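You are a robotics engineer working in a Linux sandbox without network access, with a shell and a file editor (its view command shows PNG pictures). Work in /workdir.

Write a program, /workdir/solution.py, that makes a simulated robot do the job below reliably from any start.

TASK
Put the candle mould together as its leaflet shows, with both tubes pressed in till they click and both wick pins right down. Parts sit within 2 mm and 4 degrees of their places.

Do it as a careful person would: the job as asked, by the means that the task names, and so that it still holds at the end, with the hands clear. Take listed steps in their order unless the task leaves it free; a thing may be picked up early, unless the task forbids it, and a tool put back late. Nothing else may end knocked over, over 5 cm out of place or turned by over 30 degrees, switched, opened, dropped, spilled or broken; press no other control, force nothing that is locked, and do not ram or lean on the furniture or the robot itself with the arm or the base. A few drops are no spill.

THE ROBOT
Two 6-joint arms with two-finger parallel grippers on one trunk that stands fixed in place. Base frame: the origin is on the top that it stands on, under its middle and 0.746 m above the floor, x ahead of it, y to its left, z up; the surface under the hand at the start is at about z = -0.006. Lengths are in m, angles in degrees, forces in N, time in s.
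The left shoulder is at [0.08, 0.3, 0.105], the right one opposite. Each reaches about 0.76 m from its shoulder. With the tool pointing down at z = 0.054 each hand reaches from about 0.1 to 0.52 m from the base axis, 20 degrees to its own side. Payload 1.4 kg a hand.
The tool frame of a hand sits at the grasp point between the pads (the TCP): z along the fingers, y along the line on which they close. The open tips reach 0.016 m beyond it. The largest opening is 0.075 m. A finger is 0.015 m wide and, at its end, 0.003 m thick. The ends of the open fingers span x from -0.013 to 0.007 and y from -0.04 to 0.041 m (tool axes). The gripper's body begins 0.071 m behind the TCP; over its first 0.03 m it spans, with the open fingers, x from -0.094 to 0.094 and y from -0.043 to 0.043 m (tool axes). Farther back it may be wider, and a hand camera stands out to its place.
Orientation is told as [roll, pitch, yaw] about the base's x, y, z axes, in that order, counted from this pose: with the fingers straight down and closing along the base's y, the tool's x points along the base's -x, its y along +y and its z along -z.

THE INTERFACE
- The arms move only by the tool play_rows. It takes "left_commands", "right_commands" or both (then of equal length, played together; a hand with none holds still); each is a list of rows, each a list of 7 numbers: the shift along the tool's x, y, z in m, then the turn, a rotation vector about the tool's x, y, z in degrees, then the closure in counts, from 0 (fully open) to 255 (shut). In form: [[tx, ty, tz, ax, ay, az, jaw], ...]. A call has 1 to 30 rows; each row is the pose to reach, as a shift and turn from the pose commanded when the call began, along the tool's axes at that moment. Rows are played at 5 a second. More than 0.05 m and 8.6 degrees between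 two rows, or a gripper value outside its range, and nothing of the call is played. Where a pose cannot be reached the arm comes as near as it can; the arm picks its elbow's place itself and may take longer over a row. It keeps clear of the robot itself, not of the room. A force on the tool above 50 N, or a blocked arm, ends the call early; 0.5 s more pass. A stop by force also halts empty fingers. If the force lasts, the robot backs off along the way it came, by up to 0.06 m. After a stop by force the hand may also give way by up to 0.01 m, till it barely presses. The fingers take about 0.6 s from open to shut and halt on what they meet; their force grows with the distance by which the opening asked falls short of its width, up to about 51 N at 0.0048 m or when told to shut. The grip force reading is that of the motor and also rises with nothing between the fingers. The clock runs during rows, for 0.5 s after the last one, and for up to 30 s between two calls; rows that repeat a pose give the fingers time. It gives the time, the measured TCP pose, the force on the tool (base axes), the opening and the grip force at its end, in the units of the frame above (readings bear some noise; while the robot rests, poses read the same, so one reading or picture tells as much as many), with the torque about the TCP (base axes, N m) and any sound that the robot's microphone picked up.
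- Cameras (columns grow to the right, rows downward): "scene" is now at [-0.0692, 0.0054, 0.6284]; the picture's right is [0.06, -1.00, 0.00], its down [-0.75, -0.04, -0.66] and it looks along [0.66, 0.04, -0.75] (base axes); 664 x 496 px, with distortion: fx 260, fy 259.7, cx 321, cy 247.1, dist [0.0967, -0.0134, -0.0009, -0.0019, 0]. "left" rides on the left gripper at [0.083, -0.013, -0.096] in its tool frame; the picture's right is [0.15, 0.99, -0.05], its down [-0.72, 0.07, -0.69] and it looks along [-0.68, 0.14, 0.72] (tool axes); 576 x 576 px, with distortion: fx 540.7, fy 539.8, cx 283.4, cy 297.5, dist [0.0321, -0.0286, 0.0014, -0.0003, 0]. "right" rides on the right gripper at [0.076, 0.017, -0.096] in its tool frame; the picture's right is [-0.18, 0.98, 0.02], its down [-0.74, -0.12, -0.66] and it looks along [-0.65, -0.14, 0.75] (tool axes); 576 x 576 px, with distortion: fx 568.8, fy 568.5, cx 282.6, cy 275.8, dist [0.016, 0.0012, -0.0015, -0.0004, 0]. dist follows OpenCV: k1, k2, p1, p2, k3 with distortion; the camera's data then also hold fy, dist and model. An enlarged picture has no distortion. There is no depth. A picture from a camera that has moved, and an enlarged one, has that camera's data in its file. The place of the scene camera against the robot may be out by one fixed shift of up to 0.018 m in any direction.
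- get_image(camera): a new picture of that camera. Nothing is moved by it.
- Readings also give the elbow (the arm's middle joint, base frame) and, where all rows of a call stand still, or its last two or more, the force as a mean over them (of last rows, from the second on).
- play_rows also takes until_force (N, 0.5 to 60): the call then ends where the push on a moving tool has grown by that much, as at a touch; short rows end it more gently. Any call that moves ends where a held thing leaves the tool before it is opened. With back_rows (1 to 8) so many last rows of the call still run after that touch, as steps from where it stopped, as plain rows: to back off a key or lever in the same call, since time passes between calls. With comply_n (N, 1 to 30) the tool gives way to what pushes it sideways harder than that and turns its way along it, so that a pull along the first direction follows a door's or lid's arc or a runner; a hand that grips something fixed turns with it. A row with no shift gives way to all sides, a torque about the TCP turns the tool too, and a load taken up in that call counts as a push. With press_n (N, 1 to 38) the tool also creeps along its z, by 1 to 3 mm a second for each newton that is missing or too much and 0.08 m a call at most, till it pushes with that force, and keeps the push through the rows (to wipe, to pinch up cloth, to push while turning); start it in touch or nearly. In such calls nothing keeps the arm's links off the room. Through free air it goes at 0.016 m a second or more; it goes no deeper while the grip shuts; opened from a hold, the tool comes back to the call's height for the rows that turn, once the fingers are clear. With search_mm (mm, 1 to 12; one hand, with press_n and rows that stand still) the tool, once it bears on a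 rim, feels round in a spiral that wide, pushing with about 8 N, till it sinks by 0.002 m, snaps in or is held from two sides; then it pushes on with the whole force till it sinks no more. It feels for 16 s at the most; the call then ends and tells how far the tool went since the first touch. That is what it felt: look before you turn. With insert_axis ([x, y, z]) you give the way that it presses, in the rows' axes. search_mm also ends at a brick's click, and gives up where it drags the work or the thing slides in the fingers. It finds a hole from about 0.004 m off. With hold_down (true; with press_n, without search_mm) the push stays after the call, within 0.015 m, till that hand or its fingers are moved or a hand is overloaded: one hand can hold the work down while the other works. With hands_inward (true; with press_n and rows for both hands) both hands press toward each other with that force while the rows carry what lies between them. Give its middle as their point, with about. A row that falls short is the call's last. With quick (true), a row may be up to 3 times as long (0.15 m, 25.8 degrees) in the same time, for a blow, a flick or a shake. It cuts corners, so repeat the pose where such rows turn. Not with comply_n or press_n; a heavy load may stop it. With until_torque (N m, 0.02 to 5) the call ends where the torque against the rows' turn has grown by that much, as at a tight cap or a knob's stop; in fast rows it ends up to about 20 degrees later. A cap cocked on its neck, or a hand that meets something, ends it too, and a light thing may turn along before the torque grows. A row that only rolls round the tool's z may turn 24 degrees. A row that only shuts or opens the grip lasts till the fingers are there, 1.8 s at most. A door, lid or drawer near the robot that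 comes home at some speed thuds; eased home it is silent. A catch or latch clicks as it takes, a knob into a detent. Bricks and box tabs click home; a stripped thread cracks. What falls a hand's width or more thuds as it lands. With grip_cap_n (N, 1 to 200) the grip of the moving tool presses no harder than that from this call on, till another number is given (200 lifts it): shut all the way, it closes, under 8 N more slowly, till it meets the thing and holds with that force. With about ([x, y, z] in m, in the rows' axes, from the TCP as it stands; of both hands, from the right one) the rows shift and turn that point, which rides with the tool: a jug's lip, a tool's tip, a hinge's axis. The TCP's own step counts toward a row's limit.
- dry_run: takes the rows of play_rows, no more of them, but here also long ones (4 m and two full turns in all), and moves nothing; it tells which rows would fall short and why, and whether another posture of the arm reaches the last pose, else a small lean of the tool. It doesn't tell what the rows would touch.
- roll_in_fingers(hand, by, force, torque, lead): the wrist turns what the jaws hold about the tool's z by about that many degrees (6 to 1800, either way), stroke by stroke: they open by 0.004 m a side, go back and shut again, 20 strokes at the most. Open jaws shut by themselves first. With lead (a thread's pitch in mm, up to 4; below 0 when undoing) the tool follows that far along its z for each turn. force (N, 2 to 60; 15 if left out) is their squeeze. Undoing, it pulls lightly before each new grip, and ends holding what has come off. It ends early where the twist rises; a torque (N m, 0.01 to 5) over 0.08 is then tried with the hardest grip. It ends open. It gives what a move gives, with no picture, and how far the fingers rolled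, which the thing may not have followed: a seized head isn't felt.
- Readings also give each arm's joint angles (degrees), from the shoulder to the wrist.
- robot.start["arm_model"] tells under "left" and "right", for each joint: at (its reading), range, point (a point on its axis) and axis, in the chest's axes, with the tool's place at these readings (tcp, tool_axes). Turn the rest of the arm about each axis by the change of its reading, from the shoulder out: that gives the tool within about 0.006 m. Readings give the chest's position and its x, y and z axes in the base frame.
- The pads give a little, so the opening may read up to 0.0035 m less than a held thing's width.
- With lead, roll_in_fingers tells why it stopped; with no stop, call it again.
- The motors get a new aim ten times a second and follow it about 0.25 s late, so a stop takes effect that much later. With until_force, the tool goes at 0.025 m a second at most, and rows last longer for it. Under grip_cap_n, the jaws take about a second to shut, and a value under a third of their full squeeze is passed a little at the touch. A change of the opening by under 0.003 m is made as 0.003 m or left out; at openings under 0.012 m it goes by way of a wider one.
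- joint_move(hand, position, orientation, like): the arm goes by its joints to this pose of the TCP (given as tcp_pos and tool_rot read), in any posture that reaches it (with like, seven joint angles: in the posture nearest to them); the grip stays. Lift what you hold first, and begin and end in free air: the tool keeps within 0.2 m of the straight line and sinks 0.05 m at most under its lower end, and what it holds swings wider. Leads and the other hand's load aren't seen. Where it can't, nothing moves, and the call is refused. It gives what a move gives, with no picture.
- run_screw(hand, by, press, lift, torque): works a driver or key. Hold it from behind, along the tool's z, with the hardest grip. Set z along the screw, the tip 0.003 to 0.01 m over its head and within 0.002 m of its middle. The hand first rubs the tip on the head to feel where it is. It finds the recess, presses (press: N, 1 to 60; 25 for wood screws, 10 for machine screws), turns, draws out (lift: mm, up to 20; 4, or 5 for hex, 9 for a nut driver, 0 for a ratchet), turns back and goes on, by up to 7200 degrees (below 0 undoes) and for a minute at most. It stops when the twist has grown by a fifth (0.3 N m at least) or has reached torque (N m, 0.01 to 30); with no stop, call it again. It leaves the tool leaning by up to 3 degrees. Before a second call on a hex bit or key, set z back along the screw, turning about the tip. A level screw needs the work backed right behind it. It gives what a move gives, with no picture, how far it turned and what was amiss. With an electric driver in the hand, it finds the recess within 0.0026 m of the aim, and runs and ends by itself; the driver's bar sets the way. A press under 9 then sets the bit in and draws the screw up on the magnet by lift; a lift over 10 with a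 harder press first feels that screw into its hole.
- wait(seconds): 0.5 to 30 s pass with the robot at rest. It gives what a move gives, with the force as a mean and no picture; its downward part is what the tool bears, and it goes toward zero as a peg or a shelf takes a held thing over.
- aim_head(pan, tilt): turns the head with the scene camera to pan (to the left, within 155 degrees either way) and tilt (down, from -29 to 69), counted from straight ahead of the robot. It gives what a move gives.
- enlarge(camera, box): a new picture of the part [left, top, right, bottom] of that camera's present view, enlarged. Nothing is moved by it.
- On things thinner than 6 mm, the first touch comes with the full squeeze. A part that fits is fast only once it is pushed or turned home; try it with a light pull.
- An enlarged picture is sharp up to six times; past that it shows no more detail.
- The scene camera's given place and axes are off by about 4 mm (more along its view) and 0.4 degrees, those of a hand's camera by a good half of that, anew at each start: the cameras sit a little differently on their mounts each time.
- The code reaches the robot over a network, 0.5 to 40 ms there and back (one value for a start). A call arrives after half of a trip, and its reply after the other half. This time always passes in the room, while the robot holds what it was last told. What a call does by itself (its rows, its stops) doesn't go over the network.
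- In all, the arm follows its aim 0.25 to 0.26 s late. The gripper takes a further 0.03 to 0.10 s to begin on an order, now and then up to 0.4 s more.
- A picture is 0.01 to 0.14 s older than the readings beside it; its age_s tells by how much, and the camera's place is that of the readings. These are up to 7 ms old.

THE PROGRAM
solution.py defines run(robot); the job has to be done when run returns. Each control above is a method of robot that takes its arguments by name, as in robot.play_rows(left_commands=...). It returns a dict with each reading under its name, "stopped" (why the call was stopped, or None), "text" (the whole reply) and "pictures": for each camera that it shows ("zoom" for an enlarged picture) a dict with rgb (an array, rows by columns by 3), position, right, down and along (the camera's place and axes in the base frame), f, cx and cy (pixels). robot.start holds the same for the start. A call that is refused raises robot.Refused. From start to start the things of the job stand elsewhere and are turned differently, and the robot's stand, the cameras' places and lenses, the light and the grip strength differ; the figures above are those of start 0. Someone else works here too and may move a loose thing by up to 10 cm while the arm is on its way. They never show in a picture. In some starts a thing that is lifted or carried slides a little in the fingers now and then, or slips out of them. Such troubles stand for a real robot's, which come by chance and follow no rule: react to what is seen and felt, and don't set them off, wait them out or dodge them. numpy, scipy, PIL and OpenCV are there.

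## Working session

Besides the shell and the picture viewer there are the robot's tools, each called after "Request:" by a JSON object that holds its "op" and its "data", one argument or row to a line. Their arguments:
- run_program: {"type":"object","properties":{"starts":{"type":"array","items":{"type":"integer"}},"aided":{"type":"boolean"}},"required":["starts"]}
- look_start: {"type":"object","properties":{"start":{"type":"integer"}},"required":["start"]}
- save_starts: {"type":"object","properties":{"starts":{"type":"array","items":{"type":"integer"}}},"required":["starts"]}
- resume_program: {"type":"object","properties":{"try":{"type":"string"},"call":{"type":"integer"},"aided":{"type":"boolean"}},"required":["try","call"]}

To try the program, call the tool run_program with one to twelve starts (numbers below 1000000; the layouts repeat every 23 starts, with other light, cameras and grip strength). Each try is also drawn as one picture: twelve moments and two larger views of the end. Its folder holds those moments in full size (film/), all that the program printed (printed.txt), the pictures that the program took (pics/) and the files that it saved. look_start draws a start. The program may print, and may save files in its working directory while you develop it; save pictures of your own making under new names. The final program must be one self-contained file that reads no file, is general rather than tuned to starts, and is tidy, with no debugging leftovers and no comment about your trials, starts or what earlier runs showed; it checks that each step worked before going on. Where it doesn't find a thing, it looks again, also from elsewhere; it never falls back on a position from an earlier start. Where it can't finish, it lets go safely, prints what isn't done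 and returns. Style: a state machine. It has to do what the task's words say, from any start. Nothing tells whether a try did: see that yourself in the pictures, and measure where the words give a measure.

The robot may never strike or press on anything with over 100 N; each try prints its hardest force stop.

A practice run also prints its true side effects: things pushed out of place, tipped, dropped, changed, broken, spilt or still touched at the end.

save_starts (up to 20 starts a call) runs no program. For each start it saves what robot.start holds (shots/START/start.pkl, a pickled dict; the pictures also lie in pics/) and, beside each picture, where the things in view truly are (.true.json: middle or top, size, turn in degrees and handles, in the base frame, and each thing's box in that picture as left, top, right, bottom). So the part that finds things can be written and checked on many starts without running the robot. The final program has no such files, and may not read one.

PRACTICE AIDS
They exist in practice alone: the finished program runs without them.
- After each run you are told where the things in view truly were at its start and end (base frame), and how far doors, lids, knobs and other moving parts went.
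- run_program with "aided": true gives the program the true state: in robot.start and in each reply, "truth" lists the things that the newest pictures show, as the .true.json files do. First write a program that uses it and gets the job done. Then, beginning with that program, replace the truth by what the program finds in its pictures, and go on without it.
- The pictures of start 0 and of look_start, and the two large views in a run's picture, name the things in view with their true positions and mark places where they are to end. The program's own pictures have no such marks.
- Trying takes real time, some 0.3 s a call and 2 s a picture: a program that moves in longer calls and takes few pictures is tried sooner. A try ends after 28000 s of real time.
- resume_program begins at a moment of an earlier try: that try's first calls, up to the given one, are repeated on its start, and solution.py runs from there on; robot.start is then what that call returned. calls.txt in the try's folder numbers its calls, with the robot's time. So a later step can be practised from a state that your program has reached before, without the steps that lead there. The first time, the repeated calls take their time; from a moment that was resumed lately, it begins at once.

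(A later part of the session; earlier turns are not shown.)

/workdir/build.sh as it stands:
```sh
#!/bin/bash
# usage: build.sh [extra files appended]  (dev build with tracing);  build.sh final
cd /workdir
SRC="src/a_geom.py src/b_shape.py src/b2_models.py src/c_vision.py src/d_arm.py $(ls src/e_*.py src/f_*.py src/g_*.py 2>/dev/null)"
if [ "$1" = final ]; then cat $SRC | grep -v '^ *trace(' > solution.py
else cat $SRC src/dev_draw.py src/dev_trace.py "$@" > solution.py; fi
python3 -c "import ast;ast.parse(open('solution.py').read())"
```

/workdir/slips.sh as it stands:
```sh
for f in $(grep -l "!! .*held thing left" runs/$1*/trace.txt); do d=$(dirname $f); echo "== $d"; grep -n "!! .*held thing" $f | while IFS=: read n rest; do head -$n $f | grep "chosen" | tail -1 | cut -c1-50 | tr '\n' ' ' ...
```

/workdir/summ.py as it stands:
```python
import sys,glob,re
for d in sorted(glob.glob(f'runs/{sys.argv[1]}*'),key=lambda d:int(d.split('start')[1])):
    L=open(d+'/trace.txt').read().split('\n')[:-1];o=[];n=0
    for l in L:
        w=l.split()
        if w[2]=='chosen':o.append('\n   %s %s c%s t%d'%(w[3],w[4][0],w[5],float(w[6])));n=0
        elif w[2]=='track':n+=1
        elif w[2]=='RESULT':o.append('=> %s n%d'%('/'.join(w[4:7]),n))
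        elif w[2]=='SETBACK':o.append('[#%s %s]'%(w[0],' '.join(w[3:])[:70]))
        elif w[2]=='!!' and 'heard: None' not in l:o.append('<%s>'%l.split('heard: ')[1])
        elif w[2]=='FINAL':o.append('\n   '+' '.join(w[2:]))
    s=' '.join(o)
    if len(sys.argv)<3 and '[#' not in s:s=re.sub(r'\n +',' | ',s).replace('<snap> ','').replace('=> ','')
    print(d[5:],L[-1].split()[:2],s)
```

```bash
cd /workdir && python3 summ.py 036 x; for s in 4 10; do echo == $s; sed -n '/chosen pan/,$p' runs/036_start$s/trace.txt | grep -E "chosen|sight|gripped|SETBACK|off |RESULT|misfit" | cut -c1-150; done
```

```text
036_start4 ['245', '412'] 
   tube l c2.50 t10 <snap> => 0.05/0.53/0.18 n6 
   tube l c3.36 t10 <snap> => 0.17/0.22/0.15 n6 
   pan_ l c3.93 t0 
   pan l c3.30 t8 => 0.43/0.19/0.22 n5 
   FINAL [tube 0.07 0.53 0.13] [tube 0.16 0.22 0.17] [pan 0.43 0.19 0.22]
036_start10 ['264', '451'] 
   tube l c2.63 t10 <snap> => 0.20/-0.00/0.12 n4 
   tube l c2.89 t10 <snap> => 0.31/-0.18/0.11 n6 
   pan_ l c3.87 t8 [#164 the left hand doesn't see the pan] 
   pan l c5.19 t0 
   pan l c6.00 t16 => 0.48/-0.28/0.31 n7 
   FINAL [tube 0.22 -0.00 0.20] [tube 0.31 -0.18 0.11] [pan 0.48 -0.28 0.31]
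== 4
 167  279 chosen pan_ left 3.93 0.00 [0 0 88.00] [ 1.   27.98 24.25]
 170  285 sight 0.75 0 [1.34 0.40] <068>
 172  287 sight 0.75 0 [0.47 0.19] <069>
 174  289 sight 0.73 0 [0.54 0.09] <070>
 174  289    off [-0.17  0.34  1.2 ] [-0.24  0.02  0.09]
 175  291    gripped 2.80 3.38 59.5
 177  294 sight 0.74 0 [0.61 0.40] <071>
 180  302 sight 0.80 0 [0.22 0.23] <072>
 196  321 chosen pan left 3.30 8.00 [0 0 88.00] [-0.4   0.   20.07]
 199  326 sight 0.79 0 [1.43 0.76] <079>
 201  328 sight 0.78 0 [0.38 0.06] <080>
 203  331 sight 0.75 0 [0.52 0.15] <081>
 203  331    off [0.41 0.04 0.19] [-0.23 -0.03  0.12]
 204  332    gripped 59.20 59.12 59.0
 206  335 sight 0.73 0 [0.15 0.10] <082>
 213  362    misfit pan [1.11 2.57] 21.97 [1.1  0.33 0.6 ] F [ 1.8 -1.5 -0.5]
 220  373    misfit pan [-0.42  1.01] 7.08 [ 0.29  0.44 -0.16] F [ 1.1 -0.3 -1.4]
 226  381    misfit pan [0.07 0.03] 7.24 [-0.01  0.33  0.04] F [ 0.3 -0.8 -1.6]
 230  389    misfit pan [ 0.25 -0.25] 0.44 [-0.05  0.24  0.23] F [ 2.3 -2.   2.5]
 237  400    misfit pan [ 0.29 -0.2 ] 0.19 [ 0.05 -0.11  0.19] F [-1.6  0.6 -0.1]
 237  400 RESULT pan 0.43 0.19 0.22
== 10
 161  291 chosen pan_ left 3.87 8.00 [0 0 88.00] [  0.4  -28.08  24.35]
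 164  297 sight 0.09 0 [11.37 2.79] <066>
 164  297 SETBACK the left hand doesn't see the pan
 177  313 chosen pan left 5.19 0.00 [0 0 88.00] [ 1.    0.   20.07]
 180  318 sight 0.80 0 [2.50 0.57] <073>
 182  320 sight 0.80 0 [0.45 0.10] <074>
 184  323 sight 0.79 0 [0.37 0.09] <075>
 184  323    off [-0.34 -0.38 -0.01] [-0.16 -0.04  0.07]
 185  325    gripped 59.10 59.33 54.8
 187  328 sight 0.81 0 [12.33 0.46] <076>
 203  348 chosen pan left 6.00 16.00 [0 0 88.00] [ 1.8  -0.   19.95]
 206  353 sight 0.75 0 [1.30 0.29] <083>
 208  358 sight 0.77 0 [0.46 0.12] <084>
 210  360 sight 0.77 0 [0.04 0.15] <085>
 210  360    off [ 0.22 -0.05  0.41] [-0.    0.09 -0.08]
 211  362    gripped 59.10 59.33 55.0
 213  365 sight 0.76 0 [0.53 0.27] <086>
 220  389    misfit pan [0.34 3.08] 25.15 [0.61 0.94 0.23] F [ 0.8 -0.8 -0.4]
 227  398    misfit pan [-0.82  0.13] 10.88 [ 0.06 -0.   -0.08] F [ 0.1 -0.9 -2.3]
 233  405    misfit pan [-0.7   0.68] 10.60 [ 0.21 -0.07 -0.28] F [-0.3 -0.4 -1.5]
 239  411    misfit pan [-0.75  0.71] 10.48 [ 0.22 -0.   -0.18] F [-1.3  0.4 -2.3]
 245  418    misfit pan [0.13 0.16] 10.55 [ 0.11 -0.22 -0.11] F [-0.1  0.1 -1.1]
 249  426    misfit pan [ 0.19 -0.42] -0.10 [ 0.23  0.17 -0.16] F [ 0.2 -1.1 -0.9]
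 256  438    misfit pan [ 0.2  -0.39] -0.28 [ 0.11  0.25 -0.16] F [ 0.1  0.8 -0.5]
 256  438 RESULT pan 0.48 -0.28 0.31
```

```bash
cd /workdir && grep "confirm pan" runs/036_start10/trace.txt | cut -c1-90; sed -n '/chosen pan_/,/chosen pan /p' runs/036_start4/trace.txt | grep -E "==|rest|confirm pan" | cut -c1-100
```

```text
  12   19 confirm pan 0.82 [415.77 244.76  -0.02] 0.01 [0.82 0.82] [0.82] [544] <005>
  49   88 confirm pan 0.86 [418.47 245.56  -0.03] 0.00 [0.86 0.86] [0.86] [544] <023>
 100  177 confirm pan 0.86 [418.47 245.56  -0.03] 0.00 [0.86 0.86] [0.86] [544] <042>
 158  287 confirm pan 0.85 [418.47 245.56  -0.03] 0.00 [0.85 0.86] [0.85] [544] <062>
 177  310 confirm pan 0.84 [320.3  247.05  -0.  ] 0.00 [0.84 0.84] [0.84] [505] <072>
 203  345 confirm pan 0.83 [319.35 247.69  -0.  ] 0.00 [0.83 0.84] [0.83] [504] <082>
 167  279 == approach
 169  284 == grasp
 175  291 == lift
 178  295 == carry
 178  295 == divert
 178  295 rest 1.77 [346.25 317.84   0.  ] 0.00
 180  302 == set_down
 189  312 == survey
 196  318 confirm pan 0.90 [347.13 316.43   0.  ] 0.00 [0.9 0.9] [0.9] [559] <078>
 196  318 == choose
```

```bash
cd /workdir && ./build.sh && rm -rf src_037 && cp -r src src_037
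```

```text
(no output)
```

Request:
{"op": "run_program", "data": {
  "starts": [336,337,338,339,340,341,342,343,344,345,346,347]
}}

```text
start 336: the program ran to its end; ended at 1805 s after 789 calls; force stops 0; side effects: none; picture: runs/037_start336/film.png
truly, at the start (base frame, m): candle mould foot middle [0.261, 0.03, 0.011], turned -94.0 degrees; copper pouring pan middle [0.424, 0.122, 0.009], turned -97.0 degrees; wooden wick bridge middle [0.164, -0.124, 0.007], turned 25.0 degrees; wick pin middle [0.418, -0.013, 0.06], turned -110.0 degrees; wick pin middle [0.402, -0.057, 0.06], turned -110.0 degrees; tin mould tube middle [0.24, 0.182, 0.036], turned -70.0 degrees; tin mould tube middle [0.299, 0.187, 0.036], turned -101.0 degrees; escape wheel middle [0.374, -0.273, 0.037], turned -101.0 degrees; blue steel anchor middle [0.356, -0.364, 0.036], turned -101.0 degrees; minute wheel middle [0.287, -0.255, 0.037], turned -101.0 degrees; small wheel middle [0.27, -0.35, 0.037], turned -101.0 degrees; peg board middle [0.266, -0.3, 0.014], turned -101.0 degrees; great wheel middle [0.18, -0.284, 0.037], turned -101.0 degrees; clockwork leaflet middle [0.487, -0.554, 0.122], turned -99.0 degrees; wick pin block middle [0.412, -0.034, 0.017], turned -20.0 degrees; clock back plate middle [0.232, -0.509, 0.06], turned -110.0 degrees
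truly, at the end (base frame, m): candle mould foot middle [0.261, 0.03, 0.011], turned -94.0 degrees; copper pouring pan middle [0.261, 0.03, 0.091], turned -94.0 degrees; wooden wick bridge middle [0.261, 0.03, 0.097], turned -94.0 degrees; wick pin middle [0.259, -0.002, 0.069], turned -55.0 degrees; wick pin middle [0.264, 0.062, 0.069], turned -160.0 degrees; tin mould tube middle [0.259, -0.001, 0.049], turned -106.0 degrees; tin mould tube middle [0.264, 0.062, 0.049], turned -134.0 degrees; small wheel middle [0.27, -0.35, 0.037], turned -101.0 degrees; clock back plate middle [0.232, -0.509, 0.06], turned -110.0 degrees; blue steel anchor middle [0.356, -0.364, 0.036], turned -101.0 degrees; peg board middle [0.266, -0.3, 0.014], turned -101.0 degrees; great wheel middle [0.18, -0.284, 0.037], turned -101.0 degrees; minute wheel middle [0.287, -0.255, 0.037], turned -101.0 degrees; clockwork leaflet middle [0.487, -0.554, 0.122], turned -99.0 degrees; escape wheel middle [0.374, -0.273, 0.037], turned -101.0 degrees; clock dial middle [0.252, -0.707, 0.004], turned -79.0 degrees
Setback in grasp: the left hand doesn't see the bridge
Setback in grasp: the left hand doesn't see the bridge
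Setback in grasp: the left hand doesn't see the bridge
Setback in choose: no bridge can be taken
Setback in grasp: the left hand doesn't see the bridge
Setback in grasp: the left hand doesn't see the bridge
Setback in grasp: the left hand doesn't see the bridge
Setback in grasp: the left hand doesn't see the bridge
The candle mould is put together.

start 337: the program ran to its end; ended at 749 s after 466 calls; force stops 0; side effects: none; picture: runs/037_start337/film.png
truly, at the start (base frame, m): candle mould foot middle [0.298, 0.062, 0.005], turned -94.0 degrees; copper pouring pan middle [0.405, 0.219, 0.003], turned -75.0 degrees; wooden wick bridge middle [0.16, -0.068, 0.001], turned -17.0 degrees; wick pin middle [0.423, 0.074, 0.054], turned -120.0 degrees; wick pin middle [0.402, 0.036, 0.054], turned -120.0 degrees; tin mould tube middle [0.194, 0.082, 0.03], turned -110.0 degrees; tin mould tube middle [0.316, 0.291, 0.03], turned -116.0 degrees; blue steel anchor middle [0.425, -0.299, 0.032], turned -90.0 degrees; small wheel middle [0.335, -0.301, 0.032], turned -90.0 degrees; escape wheel middle [0.426, -0.203, 0.032], turned -90.0 degrees; minute wheel middle [0.335, -0.201, 0.032], turned -90.0 degrees; peg board middle [0.322, -0.251, 0.008], turned -90.0 degrees; great wheel middle [0.232, -0.25, 0.032], turned -90.0 degrees; clock back plate middle [0.301, -0.464, 0.054], turned -80.0 degrees; clockwork leaflet middle [0.585, -0.456, 0.115], turned -90.0 degrees; candle mould leaflet middle [0.576, 0.121, 0.115], turned -90.0 degrees
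truly, at the end (base frame, m): candle mould foot middle [0.298, 0.062, 0.005], turned -94.0 degrees; copper pouring pan middle [0.299, 0.062, 0.085], turned -94.0 degrees; wooden wick bridge middle [0.299, 0.063, 0.092], turned -94.0 degrees; wick pin middle [0.297, 0.031, 0.063], turned -65.0 degrees; wick pin middle [0.301, 0.094, 0.063], turned -94.0 degrees; tin mould tube middle [0.296, 0.03, 0.044], turned -155.0 degrees; tin mould tube middle [0.301, 0.094, 0.044], turned -150.0 degrees; clock back plate middle [0.301, -0.464, 0.054], turned -80.0 degrees; small wheel middle [0.335, -0.301, 0.032], turned -90.0 degrees; great wheel middle [0.232, -0.25, 0.032], turned -90.0 degrees; blue steel anchor middle [0.425, -0.299, 0.032], turned -90.0 degrees; peg board middle [0.322, -0.251, 0.008], turned -90.0 degrees; minute wheel middle [0.335, -0.201, 0.032], turned -90.0 degrees; clock dial middle [0.409, -0.662, -0.002], turned -127.0 degrees; escape wheel middle [0.426, -0.203, 0.032], turned -90.0 degrees; clockwork leaflet middle [0.585, -0.456, 0.115], turned -90.0 degrees
The candle mould is put together.

start 338: the program ran to its end; ended at 677 s after 428 calls; force stops 0; side effects: none; picture: runs/037_start338/film.png
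truly, at the start (base frame, m): candle mould foot middle [0.283, 0.099, 0.009], turned -73.0 degrees; copper pouring pan middle [0.467, 0.265, 0.007], turned -110.0 degrees; wooden wick bridge middle [0.282, -0.041, 0.005], turned -36.0 degrees; wick pin middle [0.442, 0.069, 0.062], turned -108.0 degrees; wick pin middle [0.425, 0.024, 0.062], turned -113.0 degrees; tin mould tube middle [0.267, 0.244, 0.037], turned -139.0 degrees; tin mould tube middle [0.217, 0.35, 0.037], turned -73.0 degrees; blue steel anchor middle [0.392, -0.274, 0.031], turned -95.0 degrees; small wheel middle [0.311, -0.269, 0.031], turned -95.0 degrees; escape wheel middle [0.4, -0.189, 0.031], turned -95.0 degrees; minute wheel middle [0.319, -0.181, 0.031], turned -95.0 degrees; peg board middle [0.304, -0.224, 0.011], turned -95.0 degrees; clockwork leaflet middle [0.549, -0.451, 0.122], turned -95.0 degrees; great wheel middle [0.224, -0.217, 0.031], turned -95.0 degrees; clock back plate middle [0.24, -0.417, 0.052], turned -92.0 degrees; wick pin block middle [0.434, 0.045, 0.016], turned -23.0 degrees
truly, at the end (base frame, m): candle mould foot middle [0.283, 0.099, 0.009], turned -73.0 degrees; copper pouring pan middle [0.284, 0.099, 0.095], turned 107.0 degrees; wooden wick bridge middle [0.283, 0.099, 0.102], turned -74.0 degrees; wick pin middle [0.293, 0.067, 0.072], turned -168.0 degrees; wick pin middle [0.273, 0.132, 0.072], turned -177.0 degrees; tin mould tube middle [0.274, 0.132, 0.051], turned -149.0 degrees; tin mould tube middle [0.293, 0.067, 0.051], turned -163.0 degrees; clock back plate middle [0.24, -0.417, 0.052], turned -92.0 degrees; small wheel middle [0.311, -0.269, 0.031], turned -95.0 degrees; clock dial middle [0.301, -0.632, 0.002], turned -87.0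 degrees; blue steel anchor middle [0.392, -0.274, 0.031], turned -95.0 degrees; great wheel middle [0.224, -0.217, 0.031], turned -95.0 degrees; peg board middle [0.304, -0.224, 0.011], turned -95.0 degrees; clockwork leaflet middle [0.549, -0.451, 0.122], turned -95.0 degrees; minute wheel middle [0.319, -0.181, 0.031], turned -95.0 degrees; escape wheel middle [0.4, -0.189, 0.031], turned -95.0 degrees
The candle mould is put together.

start 339: the program ran to its end; ended at 694 s after 423 calls; force stops 0; side effects: none; picture: runs/037_start339/film.png
truly, at the start (base frame, m): candle mould foot middle [0.303, 0.093, 0.006], turned -116.0 degrees; copper pouring pan middle [0.391, 0.237, 0.004], turned -57.0 degrees; wooden wick bridge middle [0.154, 0.113, 0.002], turned 18.0 degrees; wick pin middle [0.412, 0.051, 0.056], turned -91.0 degrees; wick pin middle [0.413, 0.008, 0.056], turned -91.0 degrees; tin mould tube middle [0.262, 0.214, 0.032], turned -71.0 degrees; tin mould tube middle [0.254, 0.343, 0.032], turned -143.0 degrees; blue steel anchor middle [0.405, -0.273, 0.03], turned -93.0 degrees; small wheel middle [0.32, -0.271, 0.031], turned -93.0 degrees; escape wheel middle [0.41, -0.183, 0.031], turned -93.0 degrees; peg board middle [0.31, -0.223, 0.009], turned -93.0 degrees; minute wheel middle [0.325, -0.177, 0.031], turned -93.0 degrees; great wheel middle [0.226, -0.219, 0.031], turned -93.0 degrees; clockwork leaflet middle [0.564, -0.441, 0.12], turned -93.0 degrees; clock back plate middle [0.286, -0.447, 0.058], turned -83.0 degrees; candle mould leaflet middle [0.572, 0.11, 0.12], turned -93.0 degrees
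truly, at the end (base frame, m): candle mould foot middle [0.303, 0.093, 0.006], turned -116.0 degrees; copper pouring pan middle [0.303, 0.094, 0.087], turned -117.0 degrees; wooden wick bridge middle [0.303, 0.094, 0.094], turned 63.0 degrees; wick pin middle [0.318, 0.122, 0.065], turned -88.0 degrees; wick pin middle [0.289, 0.065, 0.065], turned -44.0 degrees; tin mould tube middle [0.289, 0.065, 0.045], turned -139.0 degrees; tin mould tube middle [0.317, 0.122, 0.045], turned 173.0 degrees; clock back plate middle [0.286, -0.447, 0.058], turned -83.0 degrees; small wheel middle [0.32, -0.271, 0.031], turned -93.0 degrees; great wheel middle [0.226, -0.219, 0.031], turned -93.0 degrees; clock dial middle [0.372, -0.637, 0.0], turned -84.0 degrees; blue steel anchor middle [0.405, -0.273, 0.03], turned -93.0 degrees; peg board middle [0.31, -0.223, 0.009], turned -93.0 degrees; minute wheel middle [0.325, -0.177, 0.031], turned -93.0 degrees; clockwork leaflet middle [0.564, -0.441, 0.12], turned -93.0 degrees; escape wheel middle [0.41, -0.183, 0.031], turned -93.0 degrees
The candle mould is put together.

start 340: the program ran to its end; ended at 806 s after 475 calls; force stops 0; side effects: none; picture: runs/037_start340/film.png
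truly, at the start (base frame, m): candle mould foot middle [0.294, 0.144, 0.007], turned -92.0 degrees; copper pouring pan middle [0.426, 0.204, 0.005], turned -112.0 degrees; wooden wick bridge middle [0.274, -0.039, 0.003], turned 6.0 degrees; wick pin middle [0.417, 0.073, 0.057], turned -103.0 degrees; wick pin middle [0.406, 0.027, 0.057], turned -103.0 degrees; tin mould tube middle [0.299, 0.261, 0.033], turned -81.0 degrees; tin mould tube middle [0.222, 0.284, 0.033], turned -90.0 degrees; small wheel middle [0.38, -0.27, 0.032], turned -88.0 degrees; blue steel anchor middle [0.466, -0.265, 0.033], turned -88.0 degrees; peg board middle [0.366, -0.223, 0.01], turned -88.0 degrees; minute wheel middle [0.377, -0.176, 0.032], turned -88.0 degrees; escape wheel middle [0.463, -0.174, 0.032], turned -88.0 degrees; great wheel middle [0.281, -0.226, 0.032], turned -88.0 degrees; clock back plate middle [0.309, -0.435, 0.053], turned -98.0 degrees; candle mould leaflet middle [0.611, 0.163, 0.131], turned -86.0 degrees; wick pin block middle [0.41, 0.051, 0.014], turned -13.0 degrees
truly, at the end (base frame, m): candle mould foot middle [0.294, 0.144, 0.007], turned -92.0 degrees; copper pouring pan middle [0.294, 0.145, 0.089], turned 89.0 degrees; wooden wick bridge middle [0.294, 0.145, 0.096], turned -91.0 degrees; wick pin middle [0.293, 0.112, 0.066], turned -166.0 degrees; wick pin middle [0.294, 0.177, 0.066], turned -137.0 degrees; tin mould tube middle [0.295, 0.177, 0.047], turned -78.0 degrees; tin mould tube middle [0.293, 0.112, 0.047], turned -168.0 degrees; clock back plate middle [0.309, -0.435, 0.053], turned -98.0 degrees; small wheel middle [0.38, -0.27, 0.032], turned -88.0 degrees; great wheel middle [0.281, -0.226, 0.032], turned -88.0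 degrees; clock dial middle [0.439, -0.619, 0.0], turned -67.0 degrees; blue steel anchor middle [0.466, -0.265, 0.033], turned -88.0 degrees; peg board middle [0.366, -0.223, 0.01], turned -88.0 degrees; minute wheel middle [0.377, -0.176, 0.032], turned -88.0 degrees; escape wheel middle [0.463, -0.174, 0.032], turned -88.0 degrees; clockwork leaflet middle [0.637, -0.418, 0.131], turned -88.0 degrees
Setback in calibrate: the right hand doesn't see enough of the bench
Setback in grasp: the left hand doesn't see the pan
The candle mould is put together.

start 341: the program ran to its end; ended at 704 s after 423 calls; force stops 0; side effects: none; picture: runs/037_start341/film.png
truly, at the start (base frame, m): candle mould foot middle [0.282, 0.058, 0.012], turned -103.0 degrees; copper pouring pan middle [0.438, 0.268, 0.01], turned -70.0 degrees; wooden wick bridge middle [0.231, -0.093, 0.008], turned 7.0 degrees; wick pin middle [0.436, 0.096, 0.066], turned -84.0 degrees; wick pin middle [0.441, 0.046, 0.066], turned -84.0 degrees; tin mould tube middle [0.353, 0.214, 0.04], turned -73.0 degrees; tin mould tube middle [0.272, 0.231, 0.04], turned -108.0 degrees; blue steel anchor middle [0.397, -0.295, 0.039], turned -96.0 degrees; small wheel middle [0.309, -0.288, 0.037], turned -96.0 degrees; escape wheel middle [0.408, -0.203, 0.037], turned -96.0 degrees; minute wheel middle [0.32, -0.191, 0.037], turned -96.0 degrees; peg board middle [0.302, -0.238, 0.015], turned -96.0 degrees; great wheel middle [0.215, -0.229, 0.037], turned -96.0 degrees; clockwork leaflet middle [0.542, -0.47, 0.137], turned -96.0 degrees; clock back plate middle [0.255, -0.454, 0.058], turned -89.0 degrees; wick pin block middle [0.436, 0.071, 0.019], turned 6.0 degrees
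truly, at the end (base frame, m): candle mould foot middle [0.282, 0.058, 0.012], turned -103.0 degrees; copper pouring pan middle [0.283, 0.058, 0.099], turned -104.0 degrees; wooden wick bridge middle [0.283, 0.058, 0.106], turned -103.0 degrees; wick pin middle [0.291, 0.091, 0.075], turned -161.0 degrees; wick pin middle [0.275, 0.024, 0.075], turned -34.0 degrees; tin mould tube middle [0.274, 0.024, 0.054], turned -98.0 degrees; tin mould tube middle [0.29, 0.091, 0.054], turned -72.0 degrees; clock back plate middle [0.255, -0.454, 0.058], turned -89.0 degrees; small wheel middle [0.309, -0.288, 0.037], turned -96.0 degrees; blue steel anchor middle [0.397, -0.295, 0.039], turned -96.0 degrees; great wheel middle [0.215, -0.229, 0.037], turned -96.0 degrees; clockwork leaflet middle [0.542, -0.47, 0.137], turned -96.0 degrees; peg board middle [0.302, -0.238, 0.015], turned -96.0 degrees; clock dial middle [0.34, -0.659, 0.005], turned -99.0 degrees; minute wheel middle [0.32, -0.191, 0.037], turned -96.0 degrees; escape wheel middle [0.408, -0.203, 0.037], turned -96.0 degrees
The candle mould is put together.

start 342: the program ran to its end; ended at 733 s after 442 calls; force stops 0; side effects: none; picture: runs/037_start342/film.png
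truly, at the start (base frame, m): candle mould foot middle [0.345, 0.043, 0.01], turned -97.0 degrees; copper pouring pan middle [0.437, 0.207, 0.008], turned -116.0 degrees; wooden wick bridge middle [0.177, -0.035, 0.006], turned 33.0 degrees; wick pin middle [0.47, 0.111, 0.059], turned -107.0 degrees; wick pin middle [0.456, 0.066, 0.059], turned -107.0 degrees; tin mould tube middle [0.341, 0.197, 0.036], turned -82.0 degrees; tin mould tube middle [0.271, 0.167, 0.036], turned -87.0 degrees; blue steel anchor middle [0.424, -0.299, 0.034], turned -95.0 degrees; small wheel middle [0.335, -0.293, 0.036], turned -95.0 degrees; escape wheel middle [0.433, -0.206, 0.036], turned -95.0 degrees; minute wheel middle [0.344, -0.196, 0.036], turned -95.0 degrees; peg board middle [0.327, -0.244, 0.014], turned -95.0 degrees; great wheel middle [0.239, -0.236, 0.036], turned -95.0 degrees; clock back plate middle [0.276, -0.448, 0.054], turned -86.0 degrees; wick pin block middle [0.465, 0.09, 0.017], turned -17.0 degrees; clockwork leaflet middle [0.572, -0.471, 0.138], turned -95.0 degrees
truly, at the end (base frame, m): candle mould foot middle [0.346, 0.044, 0.01], turned -97.0 degrees; copper pouring pan middle [0.346, 0.044, 0.09], turned 82.0 degrees; wooden wick bridge middle [0.346, 0.044, 0.097], turned 82.0 degrees; wick pin middle [0.351, 0.075, 0.068], turned -172.0 degrees; wick pin middle [0.342, 0.013, 0.068], turned -54.0 degrees; tin mould tube middle [0.342, 0.012, 0.049], turned -98.0 degrees; tin mould tube middle [0.35, 0.075, 0.049], turned -40.0 degrees; clock back plate middle [0.276, -0.448, 0.054], turned -86.0 degrees; small wheel middle [0.335, -0.293, 0.036], turned -95.0 degrees; great wheel middle [0.239, -0.236, 0.036], turned -95.0 degrees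; clock dial middle [0.313, -0.635, 0.003], turned -104.0 degrees; blue steel anchor middle [0.424, -0.299, 0.034], turned -95.0 degrees; peg board middle [0.327, -0.244, 0.014], turned -95.0 degrees; minute wheel middle [0.344, -0.196, 0.036], turned -95.0 degrees; clockwork leaflet middle [0.572, -0.471, 0.138], turned -95.0 degrees; escape wheel middle [0.433, -0.206, 0.036], turned -95.0 degrees
The candle mould is put together.

start 343: the program ran to its end; ended at 688 s after 398 calls; force stops 0; side effects: none; picture: runs/037_start343/film.png
truly, at the start (base frame, m): candle mould foot middle [0.228, 0.093, 0.007], turned -81.0 degrees; copper pouring pan middle [0.382, 0.227, 0.005], turned -57.0 degrees; wooden wick bridge middle [0.309, -0.074, 0.003], turned 9.0 degrees; wick pin middle [0.381, 0.103, 0.06], turned -122.0 degrees; wick pin middle [0.355, 0.061, 0.06], turned -122.0 degrees; tin mould tube middle [0.205, 0.28, 0.034], turned -115.0 degrees; tin mould tube middle [0.364, 0.373, 0.034], turned -61.0 degrees; small wheel middle [0.358, -0.246, 0.031], turned -84.0 degrees; blue steel anchor middle [0.442, -0.235, 0.031], turned -84.0 degrees; clock back plate middle [0.383, -0.41, 0.052], turned -79.0 degrees; peg board middle [0.342, -0.201, 0.009], turned -84.0 degrees; escape wheel middle [0.434, -0.146, 0.031], turned -84.0 degrees; minute wheel middle [0.349, -0.153, 0.031], turned -84.0 degrees; great wheel middle [0.258, -0.21, 0.031], turned -84.0 degrees; candle mould leaflet middle [0.56, 0.147, 0.123], turned -86.0 degrees; wick pin block middle [0.366, 0.083, 0.014], turned -32.0 degrees
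truly, at the end (base frame, m): candle mould foot middle [0.228, 0.093, 0.007], turned -81.0 degrees; copper pouring pan middle [0.228, 0.093, 0.093], turned -81.0 degrees; wooden wick bridge middle [0.228, 0.093, 0.1], turned -81.0 degrees; wick pin middle [0.233, 0.06, 0.069], turned 171.0 degrees; wick pin middle [0.223, 0.126, 0.069], turned 172.0 degrees; tin mould tube middle [0.223, 0.126, 0.048], turned -90.0 degrees; tin mould tube middle [0.234, 0.059, 0.048], turned -126.0 degrees; clock back plate middle [0.383, -0.41, 0.052], turned -79.0 degrees; small wheel middle [0.358, -0.246, 0.031], turned -84.0 degrees; clock dial middle [0.445, -0.569, -0.001], turned -50.0 degrees; great wheel middle [0.258, -0.21, 0.031], turned -84.0 degrees; blue steel anchor middle [0.442, -0.235, 0.031], turned -84.0 degrees; peg board middle [0.342, -0.201, 0.009], turned -84.0 degrees; minute wheel middle [0.349, -0.153, 0.031], turned -84.0 degrees; clockwork leaflet middle [0.625, -0.377, 0.123], turned -84.0 degrees; clock front plate middle [0.423, -0.735, 0.015], turned -84.0 degrees
The candle mould is put together.

start 344: the program ran to its end; ended at 781 s after 510 calls; force stops 0; side effects: none; picture: runs/037_start344/film.png
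truly, at the start (base frame, m): candle mould foot middle [0.348, 0.078, 0.007], turned -84.0 degrees; copper pouring pan middle [0.415, 0.263, 0.005], turned -81.0 degrees; wooden wick bridge middle [0.326, -0.102, 0.003], turned 13.0 degrees; wick pin middle [0.484, 0.048, 0.061], turned -87.0 degrees; wick pin middle [0.487, -0.003, 0.061], turned -87.0 degrees; tin mould tube middle [0.278, 0.225, 0.035], turned -63.0 degrees; tin mould tube middle [0.34, 0.309, 0.035], turned -67.0 degrees; small wheel middle [0.37, -0.293, 0.031], turned -91.0 degrees; blue steel anchor middle [0.457, -0.292, 0.029], turned -91.0 degrees; minute wheel middle [0.371, -0.198, 0.031], turned -91.0 degrees; peg board middle [0.358, -0.245, 0.009], turned -91.0 degrees; escape wheel middle [0.458, -0.201, 0.031], turned -91.0 degrees; great wheel middle [0.272, -0.244, 0.031], turned -91.0 degrees; clock back plate middle [0.35, -0.45, 0.052], turned -91.0 degrees; clockwork leaflet middle [0.619, -0.453, 0.128], turned -91.0 degrees; candle mould leaflet middle [0.631, 0.117, 0.128], turned -90.0 degrees
truly, at the end (base frame, m): candle mould foot middle [0.348, 0.078, 0.007], turned -84.0 degrees; copper pouring pan middle [0.348, 0.078, 0.095], turned -85.0 degrees; wooden wick bridge middle [0.348, 0.078, 0.102], turned -85.0 degrees; wick pin middle [0.345, 0.112, 0.07], turned -97.0 degrees; wick pin middle [0.352, 0.043, 0.07], turned -82.0 degrees; tin mould tube middle [0.351, 0.044, 0.049], turned -95.0 degrees; tin mould tube middle [0.344, 0.112, 0.049], turned -91.0 degrees; clock back plate middle [0.35, -0.45, 0.052], turned -91.0 degrees; small wheel middle [0.37, -0.293, 0.031], turned -91.0 degrees; great wheel middle [0.272, -0.244, 0.031], turned -91.0 degrees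; peg board middle [0.358, -0.245, 0.009], turned -91.0 degrees; blue steel anchor middle [0.457, -0.292, 0.029], turned -91.0 degrees; clock dial middle [0.417, -0.64, -0.001], turned -125.0 degrees; minute wheel middle [0.371, -0.198, 0.031], turned -91.0 degrees; escape wheel middle [0.458, -0.201, 0.031], turned -91.0 degrees; clockwork leaflet middle [0.619, -0.453, 0.128], turned -91.0 degrees
Setback in grasp: the left hand doesn't see the pan
The candle mould is put together.

start 345: the program ran to its end; ended at 716 s after 449 calls; force stops 0; side effects: none; picture: runs/037_start345/film.png
truly, at the start (base frame, m): candle mould foot middle [0.3, 0.073, 0.007], turned -85.0 degrees; copper pouring pan middle [0.413, 0.263, 0.005], turned -92.0 degrees; wooden wick bridge middle [0.364, -0.043, 0.003], turned 6.0 degrees; wick pin middle [0.387, 0.099, 0.056], turned -62.0 degrees; wick pin middle [0.409, 0.062, 0.056], turned -62.0 degrees; tin mould tube middle [0.295, 0.278, 0.032], turned -72.0 degrees; tin mould tube middle [0.196, 0.169, 0.032], turned -89.0 degrees; small wheel middle [0.397, -0.266, 0.034], turned -83.0 degrees; blue steel anchor middle [0.488, -0.253, 0.031], turned -83.0 degrees; peg board middle [0.378, -0.217, 0.01], turned -83.0 degrees; minute wheel middle [0.385, -0.166, 0.034], turned -83.0 degrees; great wheel middle [0.287, -0.228, 0.034], turned -83.0 degrees; clock back plate middle [0.384, -0.431, 0.058], turned -83.0 degrees; escape wheel middle [0.477, -0.157, 0.034], turned -83.0 degrees; candle mould leaflet middle [0.575, 0.206, 0.117], turned -79.0 degrees; wick pin block middle [0.399, 0.081, 0.013], turned 28.0 degrees
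truly, at the end (base frame, m): candle mould foot middle [0.3, 0.073, 0.007], turned -85.0 degrees; copper pouring pan middle [0.299, 0.073, 0.088], turned -85.0 degrees; wooden wick bridge middle [0.299, 0.072, 0.094], turned -85.0 degrees; wick pin middle [0.297, 0.104, 0.065], turned -131.0 degrees; wick pin middle [0.302, 0.041, 0.065], turned -118.0 degrees; tin mould tube middle [0.302, 0.041, 0.046], turned -119.0 degrees; tin mould tube middle [0.297, 0.105, 0.046], turned -34.0 degrees; clock back plate middle [0.384, -0.431, 0.058], turned -83.0 degrees; great wheel middle [0.287, -0.228, 0.034], turned -83.0 degrees; small wheel middle [0.397, -0.266, 0.034], turned -83.0 degrees; peg board middle [0.378, -0.217, 0.01], turned -83.0 degrees; clock dial middle [0.48, -0.603, 0.0], turned -70.0 degrees; minute wheel middle [0.385, -0.166, 0.034], turned -83.0 degrees; blue steel anchor middle [0.488, -0.253, 0.031], turned -83.0 degrees
The candle mould is put together.

start 346: the program ran to its end; ended at 694 s after 435 calls; force stops 0; side effects: none; picture: runs/037_start346/film.png
truly, at the start (base frame, m): candle mould foot middle [0.269, 0.12, 0.01], turned -115.0 degrees; copper pouring pan middle [0.418, 0.293, 0.008], turned -85.0 degrees; wooden wick bridge middle [0.295, -0.034, 0.006], turned -6.0 degrees; wick pin middle [0.403, 0.124, 0.066], turned -49.0 degrees; wick pin middle [0.438, 0.084, 0.066], turned -49.0 degrees; tin mould tube middle [0.329, 0.242, 0.039], turned -89.0 degrees; tin mould tube middle [0.331, 0.348, 0.039], turned -78.0 degrees; small wheel middle [0.399, -0.24, 0.035], turned -83.0 degrees; blue steel anchor middle [0.489, -0.227, 0.033], turned -83.0 degrees; clock back plate middle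 [0.4, -0.396, 0.051], turned -83.0 degrees; peg board middle [0.38, -0.192, 0.012], turned -83.0 degrees; great wheel middle [0.29, -0.203, 0.035], turned -83.0 degrees; minute wheel middle [0.386, -0.141, 0.035], turned -83.0 degrees; escape wheel middle [0.477, -0.132, 0.035], turned -83.0 degrees; wick pin block middle [0.421, 0.106, 0.017], turned 41.0 degrees; clockwork leaflet middle [0.666, -0.364, 0.132], turned -83.0 degrees
truly, at the end (base frame, m): candle mould foot middle [0.269, 0.12, 0.01], turned -115.0 degrees; copper pouring pan middle [0.269, 0.121, 0.101], turned -114.0 degrees; wooden wick bridge middle [0.269, 0.121, 0.109], turned -114.0 degrees; wick pin middle [0.254, 0.088, 0.076], turned -60.0 degrees; wick pin middle [0.283, 0.154, 0.076], turned -25.0 degrees; tin mould tube middle [0.254, 0.088, 0.054], turned -143.0 degrees; tin mould tube middle [0.284, 0.153, 0.054], turned -100.0 degrees; clock back plate middle [0.4, -0.396, 0.051], turned -83.0 degrees; small wheel middle [0.399, -0.24, 0.035], turned -83.0 degrees; great wheel middle [0.29, -0.203, 0.035], turned -83.0 degrees; clock dial middle [0.477, -0.568, 0.001], turned -113.0 degrees; peg board middle [0.38, -0.192, 0.012], turned -83.0 degrees; blue steel anchor middle [0.489, -0.227, 0.033], turned -83.0 degrees; minute wheel middle [0.386, -0.141, 0.035], turned -83.0 degrees; clock front plate middle [0.47, -0.725, 0.017], turned -83.0 degrees; plate rest middle [0.47, -0.725, 0.003], turned -83.0 degrees
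Setback in grasp: the left hand doesn't see the tube
The candle mould is put together.

start 347: the program ran to its end; ended at 746 s after 484 calls; force stops 0; side effects: none; picture: runs/037_start347/film.png
truly, at the start (base frame, m): candle mould foot middle [0.233, 0.084, 0.01], turned -103.0 degrees; copper pouring pan middle [0.431, 0.231, 0.008], turned -101.0 degrees; wooden wick bridge middle [0.298, -0.082, 0.006], turned -31.0 degrees; wick pin middle [0.377, 0.113, 0.065], turned -104.0 degrees; wick pin middle [0.367, 0.065, 0.065], turned -104.0 degrees; tin mould tube middle [0.246, 0.249, 0.039], turned -94.0 degrees; tin mould tube middle [0.294, 0.328, 0.039], turned -125.0 degrees; blue steel anchor middle [0.388, -0.289, 0.034], turned -95.0 degrees; escape wheel middle [0.396, -0.194, 0.036], turned -95.0 degrees; small wheel middle [0.298, -0.283, 0.036], turned -95.0 degrees; minute wheel middle [0.306, -0.184, 0.036], turned -95.0 degrees; peg board middle [0.289, -0.233, 0.012], turned -95.0 degrees; clockwork leaflet middle [0.535, -0.459, 0.133], turned -95.0 degrees; clock back plate middle [0.281, -0.437, 0.056], turned -93.0 degrees; wick pin block middle [0.373, 0.088, 0.017], turned -14.0 degrees; great wheel middle [0.2, -0.225, 0.036], turned -95.0 degrees
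truly, at the end (base frame, m): candle mould foot middle [0.233, 0.084, 0.01], turned -103.0 degrees; copper pouring pan middle [0.233, 0.084, 0.099], turned 77.0 degrees; wooden wick bridge middle [0.232, 0.084, 0.106], turned -103.0 degrees; wick pin middle [0.241, 0.119, 0.074], turned -102.0 degrees; wick pin middle [0.225, 0.05, 0.074], turned -59.0 degrees; tin mould tube middle [0.225, 0.05, 0.053], turned -151.0 degrees; tin mould tube middle [0.24, 0.119, 0.053], turned -156.0 degrees; clock back plate middle [0.281, -0.437, 0.056], turned -93.0 degrees; small wheel middle [0.298, -0.283, 0.036], turned -95.0 degrees; blue steel anchor middle [0.388, -0.289, 0.034], turned -95.0 degrees; clock dial middle [0.315, -0.624, 0.002], turned -48.0 degrees; clockwork leaflet middle [0.535, -0.459, 0.133], turned -95.0 degrees; great wheel middle [0.2, -0.225, 0.036], turned -95.0 degrees; peg board middle [0.289, -0.233, 0.012], turned -95.0 degrees; minute wheel middle [0.306, -0.184, 0.036], turned -95.0 degrees; escape wheel middle [0.396, -0.194, 0.036], turned -95.0 degrees
The candle mould is put together.
```

```bash
cd /workdir; bash slips.sh 037; grep -E "confirm bridge|chosen bridge|SETBACK|== seek" runs/037_start336/trace.txt | awk '$3!="confirm" || $5>0.45' | cut -c1-120; grep -A6 "chosen bridge" runs/037_start336/trace.txt | grep sight | cut -c1-80; grep -E "tour|SETB" runs/037_start340/trace.txt | cut -c1-130 | head -12
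```

```text
  13   43 confirm bridge 0.87 [ 167.84 -131.57   -0.01] 0.00 [0.87 0.87] [0.87] [340] <006>
  13   44 confirm bridge 0.55 [ 169.98 -133.09   17.11] 180.00 [0.55 0.55] [0.55] [440] <007>
  50  180 confirm bridge 0.86 [ 159.56 -128.86   -0.01] 0.00 [0.86 0.86] [0.86] [340] <024>
 103  313 confirm bridge 0.85 [ 159.56 -128.86   -0.01] 0.01 [0.85 0.85] [0.85] [340] <044>
 158  413 confirm bridge 0.86 [ 159.56 -128.86   -0.01] 0.01 [0.86 0.86] [0.86] [340] <059>
 213  557 confirm bridge 0.85 [ 159.56 -128.86   -0.01] 0.01 [0.85 0.85] [0.85] [340] <074>
 215  579 chosen bridge left 6.11 8.00 [0 0 96.50] [-0.4   0.   18.85]
 219  590 SETBACK the left hand doesn't see the bridge
 247  632 == seek
 257  816 confirm bridge 0.46 [268.94  92.18 111.82] 13.58 [0.48 0.48 0.46] [0.48] [295] <133>
 259  877 confirm bridge 0.63 [224.24  91.04 112.57] 90.02 [0.63 0.63 0.75] [0.63] [52] <161>
 259  877 confirm bridge 0.50 [207.26  91.39 112.09] 94.21 [0.5  0.51 0.51] [0.5] [128] <162>
 261  934 chosen bridge_ left 14.29 90.00 [0 0 96.50] [-2.21 11.33 11.12]
 265  941 SETBACK the left hand doesn't see the bridge
 293  972 == seek
 303 1077 confirm bridge 0.77 [437.97  57.83  39.16] 92.55 [0.77 0.77 0.91] [0.77] [72] <207>
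 303 1077 confirm bridge 0.63 [422.09  62.53  38.49] 87.21 [0.63 0.72 0.64] [0.63] [97] <208>
 305 1111 chosen bridge_ left 13.81 90.00 [0 0 96.50] [-2.21 11.33 11.12]
 309 1128 SETBACK the left hand doesn't see the bridge
 338 1173 == seek
 361 1482 confirm bridge 0.50 [ 210.   -221.25    0.  ] 0.00 [0.5 0.5] [0.5] [325] <354>
 361 1483 confirm bridge 0.48 [ 242.   -227.05    0.  ] 0.00 [0.48 0.48] [0.48] [296] <359>
 366 1535 confirm bridge 0.54 [477.49  32.37   0.  ] 0.00 [0.54 0.54] [0.54] [337] <372>
 366 1537 confirm bridge 0.54 [500.22  24.03   6.9 ] 90.13 [0.68 0.67 0.54] [0.68] [386] <374>
 366 1537 confirm bridge 0.46 [483.2   29.94   6.31] 87.46 [0.49 0.47 0.46] [0.49] [318] <375>
 368 1547 SETBACK no bridge can be taken
 389 1569 == seek
 398 1629 confirm bridge 0.47 [412.09  86.24   9.21] 89.21 [0.55 0.47 0.48] [0.55] [196] <409>
 398 1629 confirm bridge 0.83 [435.09  75.75   9.35] 91.12 [0.84 0.83 0.96] [0.84] [158] <410>
 398 1629 confirm bridge 0.65 [415.61  86.01  10.74] 88.03 [0.65 0.66 0.89] [0.65] [158] <411>
 400 1640 chosen bridge_ left 13.67 90.00 [0 0 96.50] [-2.21 11.33 11.12]
 404 1651 SETBACK the left hand doesn't see the bridge
 432 1684 == seek
 442 1750 confirm bridge 0.61 [268.08 -34.61  48.34] 83.46 [0.72 0.73 0.61] [0.72] [381] <455>
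 442 1750 confirm bridge 0.49 [287.08 -30.1   44.81] 94.65 [0.5  0.49 0.65] [0.5] [396] <456>
 444 1766 chosen bridge_ left 18.71 90.00 [0 0 96.50] [-24.13  10.78  11.12]
 448 1775 SETBACK the left hand doesn't see the bridge
 477 1808 == seek
 487 1883 confirm bridge 0.74 [268.7   88.77 123.76] 94.27 [0.74 0.74 0.93] [0.74] [77] <515>
 487 1883 confirm bridge 0.55 [291.75  80.73 120.04] 93.27 [0.55 0.62 0.81] [0.55] [45] <516>
 487 1883 confirm bridge 0.71 [274.27  85.63 119.61] 84.87 [0.71 0.71 0.87] [0.71] [71] <517>
 488 1907 chosen bridge_ left 14.49 90.00 [0 0 96.50] [  2.21 -11.33  11.12]
 491 1914 SETBACK the left hand doesn't see the bridge
 518 1943 == seek
 530 2063 confirm bridge 0.62 [227.03 -54.9  109.71] 90.09 [0.68 0.7  0.62] [0.68] [71] <595>
 530 2063 confirm bridge 0.72 [216.38 -57.48 109.17] 90.63 [0.72 0.74 0.86] [0.72] [80] <596>
 532 2086 chosen bridge_ left 13.36 90.00 [0 0 96.50] [-2.21 11.33 11.12]
 535 2095 SETBACK the left hand doesn't see the bridge
 562 2122 == seek
 571 2193 confirm bridge 0.47 [289.18  15.05 125.95] 92.86 [0.48 0.47 0.61] [0.48] [221] <648>
 571 2194 confirm bridge 0.52 [273.57  75.92 125.79] 83.13 [0.52 0.52 0.64] [0.52] [262] <652>
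 575 2272 confirm bridge 0.47 [253.49 155.11 130.28] 90.81 [0.48 0.47 0.5 ] [0.48] [192] <706>
 582 2337 confirm bridge 0.47 [ 259.08 -216.42    0.  ] 0.00 [0.47 0.47] [0.47] [296] <730>
 584 2372 confirm bridge 0.81 [  60.2  -136.65    0.  ] 0.00 [0.81 0.81] [0.81] [338] <737>
 584 2372 confirm bridge 0.63 [  56.3  -139.04   16.6 ] 180.00 [0.63 0.63] [0.63] [417] <738>
 586 2396 chosen bridge left 6.58 0.00 [0 0 96.50] [ 1.    0.   18.81]
 219  590 sight 0.27 0 [10.64 0.14] <077>
 265  941 sight 0.37 0 [4.85 4.36] <163>
 309 1128 sight 0.47 0 [8.66 6.15] <209>
 404 1651 sight 0.14 0 [10.59 5.51] <412>
 448 1775 sight 0.31 0 [3.54 2.74] <457>
 491 1914 sight 0.22 0 [6.42 4.40] <518>
 535 2095 sight 0.19 0 [9.99 3.03] <597>
 590 2416 sight 0.79 0 [9.81 1.53] <739>
 592 2418 sight 0.81 0 [1.24 0.48] <740>
  18   59 tour [0.8  0.79 0.78 0.79 0.87 0.88 0.55 0.56] 1813 [  9.65 -10.39  17.73   1.92  -2.65  -5.27] <010>
  20   66 tour [0.85 0.   0.   0.81 0.86 0.78 0.55 0.66] 1329 [  5.   -14.13   9.08   1.44   0.64  -4.89] <011>
  23   75 tour [0.85 0.17 0.32 0.83 0.87 0.25 0.57 0.67] 1296 [ 2.37 -9.65  9.45  1.47 -4.95 -4.99] <012>
  25   84 tour [0.89 0.   0.65 0.81 0.89 0.   0.05 0.52] 1456 [  3.92 -15.49  10.25  -0.25  -1.26  -6.01] <013>
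  29  116 tour [0.32 0.23 0.22 0.2  0.51 0.13 0.11 0.4 ] 1950 [ -3.18 -16.83  -3.06  -4.89   0.78  -1.69] <014>
  31  125 tour [0.29 0.32 0.4  0.18 0.54 0.16 0.33 0.02] 2064 [  8.31  -8.94 -11.36  -7.56   0.32  -0.96] <015>
  34  139 tour [0.81 0.   0.6  0.76 0.82 0.88 0.74 0.82] 1736 [ 15.87 -25.19  -5.77  -5.24   1.28   2.75] <016>
  36  150 tour [0.7  0.   0.   0.78 0.83 0.88 0.62 0.53] 1598 [ 21.91 -27.87  -5.35  -6.84   1.58   2.83] <017>
  38  156 SETBACK the right hand doesn't see enough of the bench
  54  211 tour [0.8  0.79 0.78 0.8  0.87 0.88 0.54 0.56] 1824 [ 8.22 -9.52 17.59  1.99 -2.67 -5.35] <027>
  56  217 tour [0.86 0.   0.   0.79 0.87 0.78 0.54 0.62] 1344 [  3.54 -13.02   9.27   1.45   0.75  -4.93] <028>
  59  231 tour [0.85 0.45 0.29 0.82 0.87 0.4  0.58 0.65] 1323 [ 1.37 -8.48  9.24  1.5  -4.93 -4.94] <029>
```

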